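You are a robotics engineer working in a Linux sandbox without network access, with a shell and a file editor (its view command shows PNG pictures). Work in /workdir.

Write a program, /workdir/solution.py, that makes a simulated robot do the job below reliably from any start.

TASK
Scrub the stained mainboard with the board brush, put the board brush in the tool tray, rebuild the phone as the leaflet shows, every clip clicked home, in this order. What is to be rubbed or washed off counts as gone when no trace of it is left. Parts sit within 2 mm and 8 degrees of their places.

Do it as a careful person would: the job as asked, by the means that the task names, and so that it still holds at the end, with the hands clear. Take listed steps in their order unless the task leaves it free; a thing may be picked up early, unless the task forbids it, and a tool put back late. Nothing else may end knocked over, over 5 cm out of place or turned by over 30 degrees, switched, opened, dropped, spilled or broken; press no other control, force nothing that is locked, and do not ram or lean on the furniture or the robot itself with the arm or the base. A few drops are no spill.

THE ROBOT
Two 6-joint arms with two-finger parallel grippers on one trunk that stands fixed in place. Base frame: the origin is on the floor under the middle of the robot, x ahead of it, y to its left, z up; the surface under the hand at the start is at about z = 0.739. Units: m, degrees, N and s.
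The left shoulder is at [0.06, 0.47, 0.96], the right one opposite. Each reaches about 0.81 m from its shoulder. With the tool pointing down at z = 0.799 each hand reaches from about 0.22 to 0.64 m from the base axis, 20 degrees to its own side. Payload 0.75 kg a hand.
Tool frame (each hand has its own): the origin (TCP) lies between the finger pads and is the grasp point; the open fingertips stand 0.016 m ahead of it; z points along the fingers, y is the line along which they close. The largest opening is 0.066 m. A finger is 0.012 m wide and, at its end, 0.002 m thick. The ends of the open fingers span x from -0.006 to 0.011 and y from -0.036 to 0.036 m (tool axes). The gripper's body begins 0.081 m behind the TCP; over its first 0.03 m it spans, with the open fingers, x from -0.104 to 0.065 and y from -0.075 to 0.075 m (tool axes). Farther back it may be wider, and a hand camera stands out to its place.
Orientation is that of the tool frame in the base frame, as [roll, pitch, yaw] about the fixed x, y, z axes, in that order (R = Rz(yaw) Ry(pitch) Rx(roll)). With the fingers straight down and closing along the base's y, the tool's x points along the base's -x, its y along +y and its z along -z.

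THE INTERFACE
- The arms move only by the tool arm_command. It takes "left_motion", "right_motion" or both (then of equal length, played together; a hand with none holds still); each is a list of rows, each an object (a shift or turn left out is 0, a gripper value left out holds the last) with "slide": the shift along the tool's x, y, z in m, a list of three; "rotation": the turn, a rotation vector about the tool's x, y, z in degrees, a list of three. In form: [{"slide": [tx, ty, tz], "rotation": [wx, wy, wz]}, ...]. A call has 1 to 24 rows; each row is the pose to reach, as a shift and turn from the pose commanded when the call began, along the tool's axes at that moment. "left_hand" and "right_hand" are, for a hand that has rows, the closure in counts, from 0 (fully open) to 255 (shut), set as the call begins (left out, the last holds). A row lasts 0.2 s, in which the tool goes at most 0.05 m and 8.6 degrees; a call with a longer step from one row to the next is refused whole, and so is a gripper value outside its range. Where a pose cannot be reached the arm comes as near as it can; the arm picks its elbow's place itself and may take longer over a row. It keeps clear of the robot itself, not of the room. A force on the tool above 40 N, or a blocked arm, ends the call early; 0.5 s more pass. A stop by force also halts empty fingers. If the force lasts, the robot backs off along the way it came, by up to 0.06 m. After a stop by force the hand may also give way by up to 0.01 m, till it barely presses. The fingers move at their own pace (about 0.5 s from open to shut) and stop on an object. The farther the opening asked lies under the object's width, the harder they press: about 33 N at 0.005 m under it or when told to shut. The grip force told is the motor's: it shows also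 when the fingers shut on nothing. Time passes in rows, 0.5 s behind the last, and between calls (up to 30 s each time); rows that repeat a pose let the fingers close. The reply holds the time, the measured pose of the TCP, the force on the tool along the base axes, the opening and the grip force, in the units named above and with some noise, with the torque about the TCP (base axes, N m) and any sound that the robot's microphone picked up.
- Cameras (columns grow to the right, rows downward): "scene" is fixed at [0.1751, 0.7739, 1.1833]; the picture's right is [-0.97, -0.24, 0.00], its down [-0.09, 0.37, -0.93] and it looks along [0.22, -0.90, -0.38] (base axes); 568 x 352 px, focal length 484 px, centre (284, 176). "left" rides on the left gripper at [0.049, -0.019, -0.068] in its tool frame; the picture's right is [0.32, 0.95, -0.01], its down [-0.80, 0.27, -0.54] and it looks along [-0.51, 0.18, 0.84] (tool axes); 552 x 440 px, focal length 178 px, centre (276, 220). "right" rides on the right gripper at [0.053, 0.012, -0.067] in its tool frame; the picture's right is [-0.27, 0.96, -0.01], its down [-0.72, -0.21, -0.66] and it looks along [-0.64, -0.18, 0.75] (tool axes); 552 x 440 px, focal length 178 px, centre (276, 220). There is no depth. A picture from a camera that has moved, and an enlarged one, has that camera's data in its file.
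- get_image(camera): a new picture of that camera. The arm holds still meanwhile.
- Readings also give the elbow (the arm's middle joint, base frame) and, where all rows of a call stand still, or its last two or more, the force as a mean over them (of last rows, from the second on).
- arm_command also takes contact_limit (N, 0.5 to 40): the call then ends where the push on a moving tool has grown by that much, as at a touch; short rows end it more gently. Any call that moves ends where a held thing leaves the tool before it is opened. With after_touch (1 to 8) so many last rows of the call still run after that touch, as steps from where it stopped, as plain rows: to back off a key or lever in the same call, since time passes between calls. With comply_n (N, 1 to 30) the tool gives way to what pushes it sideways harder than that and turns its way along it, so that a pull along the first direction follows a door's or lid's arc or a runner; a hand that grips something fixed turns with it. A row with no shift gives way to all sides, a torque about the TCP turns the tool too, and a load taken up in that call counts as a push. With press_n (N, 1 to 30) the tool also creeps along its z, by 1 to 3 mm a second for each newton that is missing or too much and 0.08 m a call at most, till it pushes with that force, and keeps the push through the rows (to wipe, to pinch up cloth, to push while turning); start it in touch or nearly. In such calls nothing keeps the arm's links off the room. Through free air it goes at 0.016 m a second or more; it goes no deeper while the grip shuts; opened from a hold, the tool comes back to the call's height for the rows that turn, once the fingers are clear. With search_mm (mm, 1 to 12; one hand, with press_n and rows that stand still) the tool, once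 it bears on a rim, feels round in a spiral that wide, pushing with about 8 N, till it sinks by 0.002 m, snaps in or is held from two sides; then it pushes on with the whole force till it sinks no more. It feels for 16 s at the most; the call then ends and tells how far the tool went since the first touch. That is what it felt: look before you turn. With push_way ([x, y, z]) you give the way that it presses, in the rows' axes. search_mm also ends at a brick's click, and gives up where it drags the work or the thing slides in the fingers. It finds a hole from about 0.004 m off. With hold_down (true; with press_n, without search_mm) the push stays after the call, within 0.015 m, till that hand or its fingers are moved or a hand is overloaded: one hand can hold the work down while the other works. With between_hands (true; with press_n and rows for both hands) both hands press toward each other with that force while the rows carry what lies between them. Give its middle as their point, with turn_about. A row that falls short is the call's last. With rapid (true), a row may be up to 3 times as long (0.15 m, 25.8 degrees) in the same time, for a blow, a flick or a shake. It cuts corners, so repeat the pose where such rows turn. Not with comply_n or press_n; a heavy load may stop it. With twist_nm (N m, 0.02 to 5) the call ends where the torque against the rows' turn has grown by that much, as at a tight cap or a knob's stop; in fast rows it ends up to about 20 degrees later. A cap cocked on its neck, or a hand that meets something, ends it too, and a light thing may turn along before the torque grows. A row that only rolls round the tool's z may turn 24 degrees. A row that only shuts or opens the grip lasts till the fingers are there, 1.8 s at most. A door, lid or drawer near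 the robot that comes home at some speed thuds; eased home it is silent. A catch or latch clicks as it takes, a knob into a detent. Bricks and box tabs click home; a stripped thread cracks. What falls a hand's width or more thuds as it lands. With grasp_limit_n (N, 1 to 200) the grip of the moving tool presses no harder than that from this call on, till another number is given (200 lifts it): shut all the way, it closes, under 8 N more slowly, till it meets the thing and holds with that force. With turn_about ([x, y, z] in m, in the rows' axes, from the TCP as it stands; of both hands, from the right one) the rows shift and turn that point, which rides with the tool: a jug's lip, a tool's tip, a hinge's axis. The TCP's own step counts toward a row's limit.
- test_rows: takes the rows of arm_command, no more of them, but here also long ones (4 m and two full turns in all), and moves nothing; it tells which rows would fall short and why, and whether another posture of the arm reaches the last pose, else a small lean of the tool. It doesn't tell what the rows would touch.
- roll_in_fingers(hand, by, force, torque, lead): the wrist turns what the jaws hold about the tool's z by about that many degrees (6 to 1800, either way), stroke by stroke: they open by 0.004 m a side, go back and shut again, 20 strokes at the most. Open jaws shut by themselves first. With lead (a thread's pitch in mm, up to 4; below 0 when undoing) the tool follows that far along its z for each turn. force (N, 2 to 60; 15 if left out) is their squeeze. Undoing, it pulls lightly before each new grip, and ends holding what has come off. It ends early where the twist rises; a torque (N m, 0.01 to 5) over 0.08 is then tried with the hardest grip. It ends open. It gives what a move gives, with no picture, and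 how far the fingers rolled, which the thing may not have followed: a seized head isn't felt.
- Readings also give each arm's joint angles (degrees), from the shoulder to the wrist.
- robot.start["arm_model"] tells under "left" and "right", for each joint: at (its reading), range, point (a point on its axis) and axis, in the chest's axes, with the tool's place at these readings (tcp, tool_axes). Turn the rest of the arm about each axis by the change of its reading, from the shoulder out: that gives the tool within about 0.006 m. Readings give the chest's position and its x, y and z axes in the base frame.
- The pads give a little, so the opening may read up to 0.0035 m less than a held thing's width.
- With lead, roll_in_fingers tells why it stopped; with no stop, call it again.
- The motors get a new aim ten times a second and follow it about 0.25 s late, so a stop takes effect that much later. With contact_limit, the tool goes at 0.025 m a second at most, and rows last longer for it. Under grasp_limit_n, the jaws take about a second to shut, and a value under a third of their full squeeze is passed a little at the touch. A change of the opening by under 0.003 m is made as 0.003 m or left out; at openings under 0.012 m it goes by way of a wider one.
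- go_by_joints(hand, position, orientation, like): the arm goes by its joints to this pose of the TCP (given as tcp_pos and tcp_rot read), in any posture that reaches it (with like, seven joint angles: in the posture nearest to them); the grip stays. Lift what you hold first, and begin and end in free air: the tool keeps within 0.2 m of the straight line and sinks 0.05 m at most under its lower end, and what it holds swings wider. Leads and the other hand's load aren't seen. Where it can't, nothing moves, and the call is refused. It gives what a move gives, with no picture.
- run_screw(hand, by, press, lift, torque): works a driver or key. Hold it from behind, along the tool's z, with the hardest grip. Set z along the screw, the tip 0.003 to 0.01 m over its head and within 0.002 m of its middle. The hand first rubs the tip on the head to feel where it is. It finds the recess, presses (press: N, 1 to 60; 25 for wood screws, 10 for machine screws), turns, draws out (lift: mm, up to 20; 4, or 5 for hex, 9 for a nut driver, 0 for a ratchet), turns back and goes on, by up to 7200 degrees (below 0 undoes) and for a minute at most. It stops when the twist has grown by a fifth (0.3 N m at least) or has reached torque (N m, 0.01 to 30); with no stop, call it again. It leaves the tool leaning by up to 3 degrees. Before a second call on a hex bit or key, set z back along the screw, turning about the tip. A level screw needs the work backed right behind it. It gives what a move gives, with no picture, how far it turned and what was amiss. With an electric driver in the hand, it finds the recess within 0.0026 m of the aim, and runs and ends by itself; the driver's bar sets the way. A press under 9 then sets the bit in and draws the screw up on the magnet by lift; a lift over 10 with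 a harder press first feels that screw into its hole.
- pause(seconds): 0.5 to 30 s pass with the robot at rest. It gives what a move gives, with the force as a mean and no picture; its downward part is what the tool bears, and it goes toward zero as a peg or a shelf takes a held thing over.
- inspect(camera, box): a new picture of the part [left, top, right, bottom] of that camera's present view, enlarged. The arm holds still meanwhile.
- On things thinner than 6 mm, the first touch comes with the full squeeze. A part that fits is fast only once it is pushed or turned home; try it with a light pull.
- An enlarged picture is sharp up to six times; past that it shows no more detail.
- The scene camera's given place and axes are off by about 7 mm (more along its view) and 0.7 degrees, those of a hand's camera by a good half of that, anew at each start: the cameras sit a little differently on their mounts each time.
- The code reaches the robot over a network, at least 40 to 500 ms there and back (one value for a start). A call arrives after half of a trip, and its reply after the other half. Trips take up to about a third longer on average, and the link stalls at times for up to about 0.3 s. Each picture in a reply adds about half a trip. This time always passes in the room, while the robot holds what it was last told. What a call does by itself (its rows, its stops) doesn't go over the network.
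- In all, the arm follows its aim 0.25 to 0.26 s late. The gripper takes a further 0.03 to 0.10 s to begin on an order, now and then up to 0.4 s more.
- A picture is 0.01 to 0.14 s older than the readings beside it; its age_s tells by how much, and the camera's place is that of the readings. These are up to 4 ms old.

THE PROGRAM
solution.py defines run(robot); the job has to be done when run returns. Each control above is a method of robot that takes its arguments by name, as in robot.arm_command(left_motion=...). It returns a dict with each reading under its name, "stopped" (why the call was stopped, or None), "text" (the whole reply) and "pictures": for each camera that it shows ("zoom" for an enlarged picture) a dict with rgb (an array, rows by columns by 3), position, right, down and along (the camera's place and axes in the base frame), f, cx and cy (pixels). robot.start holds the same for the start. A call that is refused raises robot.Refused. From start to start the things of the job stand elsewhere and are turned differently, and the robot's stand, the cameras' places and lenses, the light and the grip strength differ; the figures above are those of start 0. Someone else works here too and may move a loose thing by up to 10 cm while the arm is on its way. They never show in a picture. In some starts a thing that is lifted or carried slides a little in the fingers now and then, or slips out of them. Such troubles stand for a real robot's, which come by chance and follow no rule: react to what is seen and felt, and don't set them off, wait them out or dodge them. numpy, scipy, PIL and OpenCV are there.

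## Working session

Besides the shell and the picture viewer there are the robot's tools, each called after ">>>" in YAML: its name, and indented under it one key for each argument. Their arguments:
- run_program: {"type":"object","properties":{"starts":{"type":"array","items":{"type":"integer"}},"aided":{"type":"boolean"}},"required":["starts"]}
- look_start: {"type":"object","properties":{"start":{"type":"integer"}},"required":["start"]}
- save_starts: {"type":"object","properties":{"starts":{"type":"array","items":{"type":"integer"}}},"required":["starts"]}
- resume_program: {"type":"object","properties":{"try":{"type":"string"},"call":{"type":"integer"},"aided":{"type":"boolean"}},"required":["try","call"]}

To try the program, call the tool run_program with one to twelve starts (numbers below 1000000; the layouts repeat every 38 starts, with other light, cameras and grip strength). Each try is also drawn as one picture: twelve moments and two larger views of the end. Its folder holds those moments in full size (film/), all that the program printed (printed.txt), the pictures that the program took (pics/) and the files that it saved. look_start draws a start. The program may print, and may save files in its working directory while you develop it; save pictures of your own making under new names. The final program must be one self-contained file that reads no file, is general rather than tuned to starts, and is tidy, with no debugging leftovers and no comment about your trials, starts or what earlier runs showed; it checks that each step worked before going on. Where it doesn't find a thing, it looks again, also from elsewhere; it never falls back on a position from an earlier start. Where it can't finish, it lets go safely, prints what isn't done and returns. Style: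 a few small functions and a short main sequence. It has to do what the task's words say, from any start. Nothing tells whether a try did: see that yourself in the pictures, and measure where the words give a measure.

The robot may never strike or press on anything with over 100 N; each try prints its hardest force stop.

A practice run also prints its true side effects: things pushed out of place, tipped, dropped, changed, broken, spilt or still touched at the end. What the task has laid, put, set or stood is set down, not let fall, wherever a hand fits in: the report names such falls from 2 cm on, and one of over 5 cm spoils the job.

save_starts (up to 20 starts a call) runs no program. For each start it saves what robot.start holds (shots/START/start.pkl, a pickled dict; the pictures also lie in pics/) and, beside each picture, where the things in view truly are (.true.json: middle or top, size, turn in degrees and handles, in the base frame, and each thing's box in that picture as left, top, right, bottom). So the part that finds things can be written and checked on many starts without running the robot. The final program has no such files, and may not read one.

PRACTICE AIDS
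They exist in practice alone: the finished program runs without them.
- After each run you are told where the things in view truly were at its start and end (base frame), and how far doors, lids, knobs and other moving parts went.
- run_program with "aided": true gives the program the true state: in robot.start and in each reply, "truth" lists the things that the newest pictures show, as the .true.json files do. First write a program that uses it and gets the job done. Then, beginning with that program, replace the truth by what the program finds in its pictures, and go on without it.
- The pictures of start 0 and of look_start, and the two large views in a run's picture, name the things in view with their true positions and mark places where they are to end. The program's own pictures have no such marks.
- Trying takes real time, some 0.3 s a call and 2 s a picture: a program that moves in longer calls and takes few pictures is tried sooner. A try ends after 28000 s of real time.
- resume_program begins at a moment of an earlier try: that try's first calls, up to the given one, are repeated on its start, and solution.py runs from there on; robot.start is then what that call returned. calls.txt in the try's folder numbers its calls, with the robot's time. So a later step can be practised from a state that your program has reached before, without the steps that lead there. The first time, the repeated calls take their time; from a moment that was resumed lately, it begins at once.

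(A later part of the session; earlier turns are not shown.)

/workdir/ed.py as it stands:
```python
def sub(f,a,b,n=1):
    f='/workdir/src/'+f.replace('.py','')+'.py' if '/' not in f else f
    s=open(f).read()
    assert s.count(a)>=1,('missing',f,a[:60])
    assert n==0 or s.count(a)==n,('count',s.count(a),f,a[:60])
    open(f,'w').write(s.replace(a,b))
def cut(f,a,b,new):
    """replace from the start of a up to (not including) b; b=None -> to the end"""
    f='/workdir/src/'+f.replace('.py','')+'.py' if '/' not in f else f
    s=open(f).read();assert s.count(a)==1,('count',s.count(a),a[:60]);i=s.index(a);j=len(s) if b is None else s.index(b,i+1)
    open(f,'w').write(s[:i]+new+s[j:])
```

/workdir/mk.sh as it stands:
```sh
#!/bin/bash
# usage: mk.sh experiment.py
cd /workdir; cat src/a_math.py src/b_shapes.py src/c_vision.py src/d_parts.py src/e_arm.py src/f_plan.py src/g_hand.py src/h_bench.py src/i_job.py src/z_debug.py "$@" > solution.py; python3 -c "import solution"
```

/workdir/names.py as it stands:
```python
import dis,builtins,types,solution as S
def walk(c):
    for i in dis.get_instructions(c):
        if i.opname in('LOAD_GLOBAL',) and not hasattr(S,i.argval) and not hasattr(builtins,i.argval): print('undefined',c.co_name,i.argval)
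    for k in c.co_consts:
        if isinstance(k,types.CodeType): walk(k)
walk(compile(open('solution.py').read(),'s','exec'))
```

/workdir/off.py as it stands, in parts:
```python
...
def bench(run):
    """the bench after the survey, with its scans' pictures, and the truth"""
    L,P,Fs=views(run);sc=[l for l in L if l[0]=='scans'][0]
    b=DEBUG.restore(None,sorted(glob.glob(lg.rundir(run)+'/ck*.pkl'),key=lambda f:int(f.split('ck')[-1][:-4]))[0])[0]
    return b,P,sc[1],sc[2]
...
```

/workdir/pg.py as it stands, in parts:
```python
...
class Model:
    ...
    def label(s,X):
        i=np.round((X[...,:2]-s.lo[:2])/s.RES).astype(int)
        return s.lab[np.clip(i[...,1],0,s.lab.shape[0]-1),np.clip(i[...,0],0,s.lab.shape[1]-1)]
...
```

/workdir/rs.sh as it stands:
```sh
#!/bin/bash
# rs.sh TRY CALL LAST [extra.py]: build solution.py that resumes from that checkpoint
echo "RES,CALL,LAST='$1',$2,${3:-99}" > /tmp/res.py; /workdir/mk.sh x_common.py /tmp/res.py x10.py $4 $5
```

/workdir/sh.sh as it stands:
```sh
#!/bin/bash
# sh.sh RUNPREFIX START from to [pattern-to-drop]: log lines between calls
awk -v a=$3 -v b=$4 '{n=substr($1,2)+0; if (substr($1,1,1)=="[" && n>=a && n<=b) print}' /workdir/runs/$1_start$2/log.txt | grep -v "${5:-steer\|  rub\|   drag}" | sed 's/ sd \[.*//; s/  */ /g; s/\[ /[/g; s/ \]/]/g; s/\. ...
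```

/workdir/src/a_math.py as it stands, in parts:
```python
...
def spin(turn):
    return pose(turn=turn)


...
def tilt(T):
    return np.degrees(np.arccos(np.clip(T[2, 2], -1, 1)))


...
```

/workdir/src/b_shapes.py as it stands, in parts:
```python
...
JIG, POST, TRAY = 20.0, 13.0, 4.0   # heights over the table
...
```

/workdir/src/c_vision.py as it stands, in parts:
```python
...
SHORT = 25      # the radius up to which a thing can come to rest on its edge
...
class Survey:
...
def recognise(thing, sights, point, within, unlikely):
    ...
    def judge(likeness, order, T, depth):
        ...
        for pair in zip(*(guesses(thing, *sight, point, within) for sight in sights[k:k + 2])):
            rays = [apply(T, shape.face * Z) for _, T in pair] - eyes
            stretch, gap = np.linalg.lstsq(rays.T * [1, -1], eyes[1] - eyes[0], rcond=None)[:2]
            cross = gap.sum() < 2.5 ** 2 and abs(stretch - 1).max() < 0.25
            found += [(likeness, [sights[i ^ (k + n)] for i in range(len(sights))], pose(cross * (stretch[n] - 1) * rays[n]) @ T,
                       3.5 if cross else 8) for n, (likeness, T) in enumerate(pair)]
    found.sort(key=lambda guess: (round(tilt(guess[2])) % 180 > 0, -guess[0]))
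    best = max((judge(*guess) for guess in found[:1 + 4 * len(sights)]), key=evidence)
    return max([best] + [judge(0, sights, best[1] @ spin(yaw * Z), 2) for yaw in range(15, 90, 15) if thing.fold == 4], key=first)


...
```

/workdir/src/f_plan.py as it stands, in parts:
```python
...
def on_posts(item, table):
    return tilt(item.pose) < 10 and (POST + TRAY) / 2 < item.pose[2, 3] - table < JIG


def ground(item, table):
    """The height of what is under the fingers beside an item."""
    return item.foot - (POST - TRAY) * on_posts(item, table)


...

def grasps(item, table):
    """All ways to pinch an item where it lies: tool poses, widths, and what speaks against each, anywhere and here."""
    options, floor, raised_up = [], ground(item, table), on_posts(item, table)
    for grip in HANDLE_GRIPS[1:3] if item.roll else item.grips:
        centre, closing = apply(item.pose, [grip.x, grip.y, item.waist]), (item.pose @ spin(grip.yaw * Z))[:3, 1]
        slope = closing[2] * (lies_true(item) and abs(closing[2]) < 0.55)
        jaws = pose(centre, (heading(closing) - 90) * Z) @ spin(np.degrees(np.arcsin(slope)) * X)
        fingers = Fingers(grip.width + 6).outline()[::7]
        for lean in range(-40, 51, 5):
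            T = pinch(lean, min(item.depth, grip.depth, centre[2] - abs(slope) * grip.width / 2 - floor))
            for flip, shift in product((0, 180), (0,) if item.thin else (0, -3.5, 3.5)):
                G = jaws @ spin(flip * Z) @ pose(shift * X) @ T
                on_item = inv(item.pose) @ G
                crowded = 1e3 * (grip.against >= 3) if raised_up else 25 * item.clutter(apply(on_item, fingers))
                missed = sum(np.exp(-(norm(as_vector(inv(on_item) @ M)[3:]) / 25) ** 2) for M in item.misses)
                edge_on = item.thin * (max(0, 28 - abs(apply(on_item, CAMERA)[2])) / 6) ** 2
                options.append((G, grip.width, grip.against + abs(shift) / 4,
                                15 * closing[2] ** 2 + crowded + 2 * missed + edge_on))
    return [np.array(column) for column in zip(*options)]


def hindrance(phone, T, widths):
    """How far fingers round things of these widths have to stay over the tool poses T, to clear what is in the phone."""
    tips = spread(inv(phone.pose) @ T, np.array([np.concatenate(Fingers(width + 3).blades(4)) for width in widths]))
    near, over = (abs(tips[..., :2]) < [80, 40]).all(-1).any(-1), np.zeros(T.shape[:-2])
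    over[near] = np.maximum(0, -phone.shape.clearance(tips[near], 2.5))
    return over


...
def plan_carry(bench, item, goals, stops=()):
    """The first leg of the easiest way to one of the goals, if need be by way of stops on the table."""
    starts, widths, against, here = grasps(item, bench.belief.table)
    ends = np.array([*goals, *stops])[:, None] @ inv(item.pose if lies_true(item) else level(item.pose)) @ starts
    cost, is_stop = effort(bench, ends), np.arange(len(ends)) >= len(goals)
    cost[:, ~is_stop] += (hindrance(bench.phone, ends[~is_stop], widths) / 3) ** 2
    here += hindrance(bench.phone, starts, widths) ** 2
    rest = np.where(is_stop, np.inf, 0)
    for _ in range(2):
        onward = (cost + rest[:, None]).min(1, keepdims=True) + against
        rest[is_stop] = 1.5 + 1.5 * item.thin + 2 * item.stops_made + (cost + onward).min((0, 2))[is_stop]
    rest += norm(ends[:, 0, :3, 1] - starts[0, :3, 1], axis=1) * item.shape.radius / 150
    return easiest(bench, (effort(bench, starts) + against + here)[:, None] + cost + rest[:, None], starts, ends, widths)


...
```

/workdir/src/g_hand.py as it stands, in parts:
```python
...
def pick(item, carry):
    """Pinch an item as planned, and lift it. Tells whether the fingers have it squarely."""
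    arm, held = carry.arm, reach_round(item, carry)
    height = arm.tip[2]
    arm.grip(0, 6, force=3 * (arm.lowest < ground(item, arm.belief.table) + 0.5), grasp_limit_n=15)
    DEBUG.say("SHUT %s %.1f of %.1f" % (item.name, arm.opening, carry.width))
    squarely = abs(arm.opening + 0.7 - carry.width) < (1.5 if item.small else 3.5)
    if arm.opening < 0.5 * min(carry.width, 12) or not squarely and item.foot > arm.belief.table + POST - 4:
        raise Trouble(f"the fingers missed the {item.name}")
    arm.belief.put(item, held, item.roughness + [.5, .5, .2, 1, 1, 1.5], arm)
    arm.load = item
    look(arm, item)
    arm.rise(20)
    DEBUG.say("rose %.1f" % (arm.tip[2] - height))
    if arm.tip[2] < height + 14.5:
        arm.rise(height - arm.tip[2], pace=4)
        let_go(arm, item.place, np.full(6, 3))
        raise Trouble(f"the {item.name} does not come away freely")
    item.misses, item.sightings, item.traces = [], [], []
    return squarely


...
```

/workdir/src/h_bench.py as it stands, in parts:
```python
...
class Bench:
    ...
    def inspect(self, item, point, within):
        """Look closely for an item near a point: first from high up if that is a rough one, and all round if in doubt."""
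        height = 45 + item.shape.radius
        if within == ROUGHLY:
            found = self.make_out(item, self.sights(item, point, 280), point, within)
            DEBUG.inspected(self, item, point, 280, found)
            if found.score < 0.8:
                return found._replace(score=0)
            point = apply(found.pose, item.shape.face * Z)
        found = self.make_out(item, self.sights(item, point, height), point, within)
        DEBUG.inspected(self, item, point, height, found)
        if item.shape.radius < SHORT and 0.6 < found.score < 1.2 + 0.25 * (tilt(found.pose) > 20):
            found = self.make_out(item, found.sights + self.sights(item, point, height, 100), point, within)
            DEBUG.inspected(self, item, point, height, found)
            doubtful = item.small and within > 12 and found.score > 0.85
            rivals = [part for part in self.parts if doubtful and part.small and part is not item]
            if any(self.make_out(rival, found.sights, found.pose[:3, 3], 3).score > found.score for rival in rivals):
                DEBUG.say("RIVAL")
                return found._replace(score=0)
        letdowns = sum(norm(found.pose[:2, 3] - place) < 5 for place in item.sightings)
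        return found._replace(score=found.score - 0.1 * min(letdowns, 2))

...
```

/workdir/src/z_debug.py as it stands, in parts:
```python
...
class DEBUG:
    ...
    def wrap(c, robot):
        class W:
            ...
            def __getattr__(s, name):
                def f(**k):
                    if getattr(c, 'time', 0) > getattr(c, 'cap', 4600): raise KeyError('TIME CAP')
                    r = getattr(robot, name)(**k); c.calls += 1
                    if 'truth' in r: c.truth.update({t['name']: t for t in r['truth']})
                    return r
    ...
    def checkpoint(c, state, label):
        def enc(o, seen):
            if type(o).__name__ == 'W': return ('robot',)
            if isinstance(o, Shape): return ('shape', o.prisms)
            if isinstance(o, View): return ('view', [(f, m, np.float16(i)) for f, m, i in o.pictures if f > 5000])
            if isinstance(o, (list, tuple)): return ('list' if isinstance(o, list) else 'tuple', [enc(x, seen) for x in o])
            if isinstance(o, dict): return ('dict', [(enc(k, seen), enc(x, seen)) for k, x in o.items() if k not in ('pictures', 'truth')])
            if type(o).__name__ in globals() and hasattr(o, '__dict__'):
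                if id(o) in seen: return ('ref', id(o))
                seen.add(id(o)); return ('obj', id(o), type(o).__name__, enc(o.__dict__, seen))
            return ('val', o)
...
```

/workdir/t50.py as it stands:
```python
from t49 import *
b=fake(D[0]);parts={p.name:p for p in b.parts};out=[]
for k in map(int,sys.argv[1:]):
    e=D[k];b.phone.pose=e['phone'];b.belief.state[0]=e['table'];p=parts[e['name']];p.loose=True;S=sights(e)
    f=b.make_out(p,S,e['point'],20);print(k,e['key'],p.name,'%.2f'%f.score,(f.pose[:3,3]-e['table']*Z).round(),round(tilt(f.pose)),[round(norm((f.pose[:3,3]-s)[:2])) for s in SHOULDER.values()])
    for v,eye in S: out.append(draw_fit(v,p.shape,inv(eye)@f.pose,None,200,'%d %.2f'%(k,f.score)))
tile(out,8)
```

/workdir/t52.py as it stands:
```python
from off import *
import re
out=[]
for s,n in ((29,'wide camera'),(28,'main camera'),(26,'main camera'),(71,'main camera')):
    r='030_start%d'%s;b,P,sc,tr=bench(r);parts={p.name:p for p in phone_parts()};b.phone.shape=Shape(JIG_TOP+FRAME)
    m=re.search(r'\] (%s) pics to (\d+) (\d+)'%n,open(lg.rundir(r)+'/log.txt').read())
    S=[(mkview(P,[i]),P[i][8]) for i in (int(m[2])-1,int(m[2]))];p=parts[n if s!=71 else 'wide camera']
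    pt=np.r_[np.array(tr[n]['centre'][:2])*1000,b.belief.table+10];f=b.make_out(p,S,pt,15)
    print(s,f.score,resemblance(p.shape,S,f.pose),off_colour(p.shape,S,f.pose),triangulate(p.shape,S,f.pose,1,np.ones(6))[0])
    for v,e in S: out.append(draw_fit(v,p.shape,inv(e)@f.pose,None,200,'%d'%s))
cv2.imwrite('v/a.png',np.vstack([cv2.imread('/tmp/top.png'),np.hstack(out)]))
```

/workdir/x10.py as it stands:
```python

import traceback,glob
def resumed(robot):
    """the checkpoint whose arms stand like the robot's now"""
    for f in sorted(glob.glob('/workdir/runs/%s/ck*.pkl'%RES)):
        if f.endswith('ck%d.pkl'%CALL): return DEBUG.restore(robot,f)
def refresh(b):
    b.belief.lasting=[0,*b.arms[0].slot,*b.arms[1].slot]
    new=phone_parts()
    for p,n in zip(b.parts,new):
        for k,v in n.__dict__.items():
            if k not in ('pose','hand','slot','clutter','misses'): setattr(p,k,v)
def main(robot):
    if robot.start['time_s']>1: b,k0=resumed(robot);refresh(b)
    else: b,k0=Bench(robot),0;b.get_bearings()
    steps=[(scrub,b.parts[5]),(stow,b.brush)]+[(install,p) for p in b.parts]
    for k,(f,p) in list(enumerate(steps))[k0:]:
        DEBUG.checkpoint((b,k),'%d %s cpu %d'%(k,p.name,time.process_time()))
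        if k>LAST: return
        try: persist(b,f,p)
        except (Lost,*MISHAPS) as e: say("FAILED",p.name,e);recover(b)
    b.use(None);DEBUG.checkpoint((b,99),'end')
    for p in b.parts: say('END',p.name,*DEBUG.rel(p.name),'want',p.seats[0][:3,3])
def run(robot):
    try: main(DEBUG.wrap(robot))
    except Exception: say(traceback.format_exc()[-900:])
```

View /workdir/v/a.png

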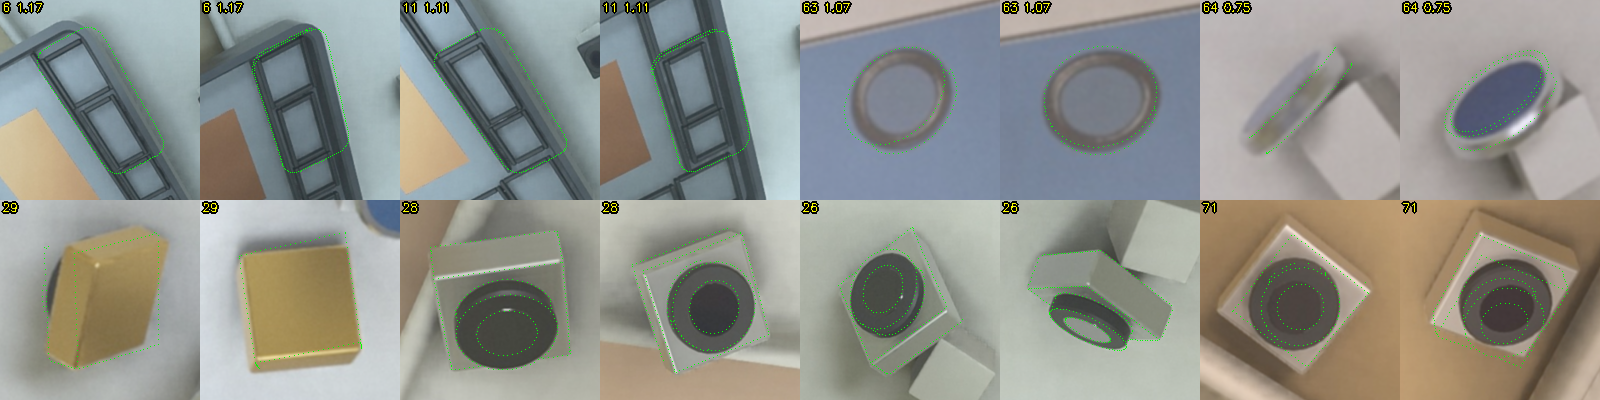

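```bash
cd /workdir; python3 - <<'E'
from ed import *
sub('c_vision','''    return max([best] + [judge(0, sights, best[1] @ spin(yaw * Z), 2) for yaw in range(15, 90, 15) if thing.fold == 4], key=first)
''','''    turns = [yaw * Z for yaw in range(0, 90, 15) if thing.fold == 4]
    turns += [12 * way * axis for axis in (X, Y) for way in (-1, 1) if shape.radius < SHORT and 15 < tilt(best[1]) < 165]
    for turn in turns:
        best = max(best, judge(0, sights, best[1] @ spin(turn), 2), key=first)
    return best
''')
sub('h_bench','0.6 < found.score < 1.2 + 0.25 * (tilt(found.pose) > 20)','0.6 < found.score < 1.3 + 0.15 * (tilt(found.pose) > 20)')
E
./mk.sh; timeout 100 python3 -u t52.py; timeout 100 python3 -u t50.py 64 54 66; grep -n "INSPECT 5[16]\|INSPECT 6[1-9]" runs/041_start1053/log.txt | cut -c1-20 | tr '\n' ' '; ./sh.sh 041 1053 400 560 'steer\|  fit' | cut -c1-150 | head -50
```

```text
29 1.4630054604854297 0.74126863 0.0 0.7259140677866075
28 1.1294996775039996 0.55760074 0.0 0.568253467064053
26 1.157238604658231 0.54355884 0.0 0.5962079162222793
71 1.1840628372793323 0.37721342 0.0 0.46753160636043045
64 041_start1058:121 fingerprint sensor 0.80 [396. 223.   9.] 79 [418, 770]
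54 041_start1058:104 fingerprint sensor 0.52 [398. 223.  -4.] 36 [419, 771]
66 041_start1058:128 coin motor 1.19 [488. 237.   4.] 2 [487, 826]
92:[360 463s] INSPEC 104:[417 532s] INSPE 117:[479 608s] INSPE 134:[537 681s] INSPE 136:[548 701s] INSPE [407] before [-2.75 -1.37 -1.94 -0.1 1.22 0.03] low 5.05 [-8.6 -4.9 14.1]
[408] SHUT bezel 0.0 of 19.0
[408] TROUBLE the fingers missed the bezel
[417] INSPECT 56 bezel h63 score 1.43 like 0.65 [474.8 -132.9 25.3] off 0 tilt 7 yaw 90 true [476 -132.] 7 90.0
[424] plan bezel right direct [-90 -20 0.] [-95 -20 -0.] 19.0 cost 13.3
[439] TEXT ['stopped in row 1 (right hand): the held thing left the tool; the commanded pose is now the measured one']
[445] FEEL bezel -0.27 lean -20 right [-3 -2.7 5.1]
[469] before [0.7 0.9 -1.54 -0.06 0.71 -0.11] low 3.92 [-3.5 -2.2 1.9]
[470] SHUT bezel 0.0 of 19.0
[470] TROUBLE the fingers missed the bezel
[479] INSPECT 61 bezel h63 score 1.42 like 0.64 [474.8 -133 25.2] off 0 tilt 6 yaw -94 true [476 -132.] 7 86.0
[486] plan bezel right direct [86 25 0.] [85 25 0.] 19.0 cost 14.2
[508] FEEL bezel -0.77 lean 25 right [-6.8 -4.7 16.8]
[521] before [1.7 -0.21 -0.75 0.73 -1.07 0.78] low 2.16 [6.9 4.5 -6.9]
[522] SHUT bezel 20.8 of 19.0
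[524] rose 21.0
[526] load 0.71 0.72
[526] HOLDS bezel tilt 5
[531] DROPPED bezel [4 8.] [47.6 21.8 29 -173.] tilt 22 h 15
[537] INSPECT 68 bezel h63 score 1.01 like 0.7 [470.6 -47.3 29.1] off 13 tilt 119 yaw -165 true [479 -27.] 19 73.0
[542] CHANGES [31.95 29.51 29.15 28.76 27.71]
[548] INSPECT 69 bezel h63 score 0.74 like 0.46 [472.5 -62.8 25.8] off 19 tilt 109 yaw 171 true [479 -27.] 19 73.0
[557] INSPECT 70 bezel h63 score 1.28 like 0.66 [459.1 85.7 29.5] off 9 tilt 95 yaw -9 true [479 -27.] 19 73.0
```

```bash
cd /workdir; python3 - <<'E'
from ed import *
sub('f_plan','''def grasps(item, table):
''','''def grasps(bench, item):
''')
sub('f_plan','''    options, floor, raised_up = [], ground(item, table), on_posts(item, table)''','''    options, floor, raised_up = [], ground(item, bench.belief.table), on_posts(item, bench.belief.table)''')
sub('f_plan','''    return [np.array(column) for column in zip(*options)]
''','''    starts, widths, against, here = (np.array(column) for column in zip(*options))
    over = hindrance(bench.phone, starts, widths)
    starts[:, 2, 3] += np.minimum(over, item.shape.face / 3)
    return starts, widths, against, here + over ** 2
''')
sub('f_plan','grasps(item, bench.belief.table)','grasps(bench, item)',2)
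sub('f_plan','''    here += hindrance(bench.phone, starts, widths) ** 2
''','',2)
sub('g_hand','(1.5 if item.small else 3.5)','(1.5 if item.small or item.foot > arm.belief.table + JIG else 3.5)')
sub('z_debug','if f > 5000])','if f > 5000 and label[0] == "0"])')
sub('z_debug',"'cap', 4600","'cap', 4800")
E
./rs.sh x 0; python3 names.py; cat t36.py; timeout 100 python3 -u t36.py 2 76 2>&1 | tail -5
```

```text
"""plans from checkpoints"""
from off import *
import sys,time
class A: load=1
for s in sys.argv[2:]:
    b=ck('040_start'+s,int(sys.argv[1]));truth=DEBUG.truth;b.arm=A
    new=phone_parts();p=new[int(sys.argv[1])-2];p.pose=true_pose(b,truth,p.name);p.clutter=lambda P:0
    t=time.time();st=b.stops(p);c,d=plan_leg(b,p,[b.phone.pose@x for x in p.seats])
    print(s,p.name,len(st),d,c.arm and (c.arm.side,np.round(hand_angles(c.start)),np.round(hand_angles(c.end)),np.round(apply(c.end,TIP))),c.width,round(c.cost,1),'%.1fs'%(time.time()-t))
76 selfie camera 240 True ('left', array([-26.,  15.,   0.]), array([-39.,  15.,  -0.]), array([432., -30., 764.])) 7.85 0.6 0.1s
```

```bash
cd /workdir && ls && python3 names.py; wc -l solution.py src/*; cat rs.sh; cat mk.sh
```

```text
a3.py
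a4.py
a5.py
b1.py
b10.py
b2.py
b3.py
b4.py
b5.py
b6.py
b7.py
b8.py
b9.py
ba.py
d36.py
e1.py
ed.py
f1.py
f2.py
f3.py
f4.py
geo.py
insp.pkl
kin.py
lg.py
lib0.py
lib1.py
lt.sh
m1.py
m2.py
mf.py
mk.sh
mont.py
names.py
off.py
parts0.py
pg.py
pics
rs.sh
runs
sh.sh
shots
sm.sh
solution.py
src
src_ctx10
src_ctx11
src_ctx12
src_ctx13
src_ctx4
src_ctx7
src_ctx8
src_ctx9
st.py
start0
t1.py
t10.py
t11.py
t12.py
t13.py
t14.py
t15.py
t16.py
t17.py
t18.py
t19.py
t2.py
t20.py
t21.py
t22.py
t23.py
t24.py
t3.py
t30.py
t31.py
t32.py
t33.py
t34.py
t35.py
t36.py
t37.py
t38.py
t39.py
t4.py
t40.py
t41.py
t42.py
t43.py
t44.py
t45.py
t46.py
t47.py
t48.py
t49.py
t5.py
t50.py
t51.py
t52.py
t6.py
t7.py
t8.py
t9.py
truth.py
v
x1.py
x10.py
x11.py
x12.py
x13.py
x2.py
x3.py
x4.py
x5.py
x6.py
x7.py
x8.py
x9.py
x_common.py
x_hand.py
  2390 solution.py
   128 src/a_math.py
   236 src/b_shapes.py
   463 src/c_vision.py
    78 src/d_parts.py
   309 src/e_arm.py
   200 src/f_plan.py
   275 src/g_hand.py
   297 src/h_bench.py
   197 src/i_job.py
   174 src/z_debug.py
  4747 total
#!/bin/bash
# rs.sh TRY CALL LAST [extra.py]: build solution.py that resumes from that checkpoint
echo "RES,CALL,LAST='$1',$2,${3:-99}" > /tmp/res.py; /workdir/mk.sh x_common.py /tmp/res.py x10.py $4 $5
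#!/bin/bash
# usage: mk.sh experiment.py
cd /workdir; cat src/a_math.py src/b_shapes.py src/c_vision.py src/d_parts.py src/e_arm.py src/f_plan.py src/g_hand.py src/h_bench.py src/i_job.py src/z_debug.py "$@" > solution.py; python3 -c "import solution"
```

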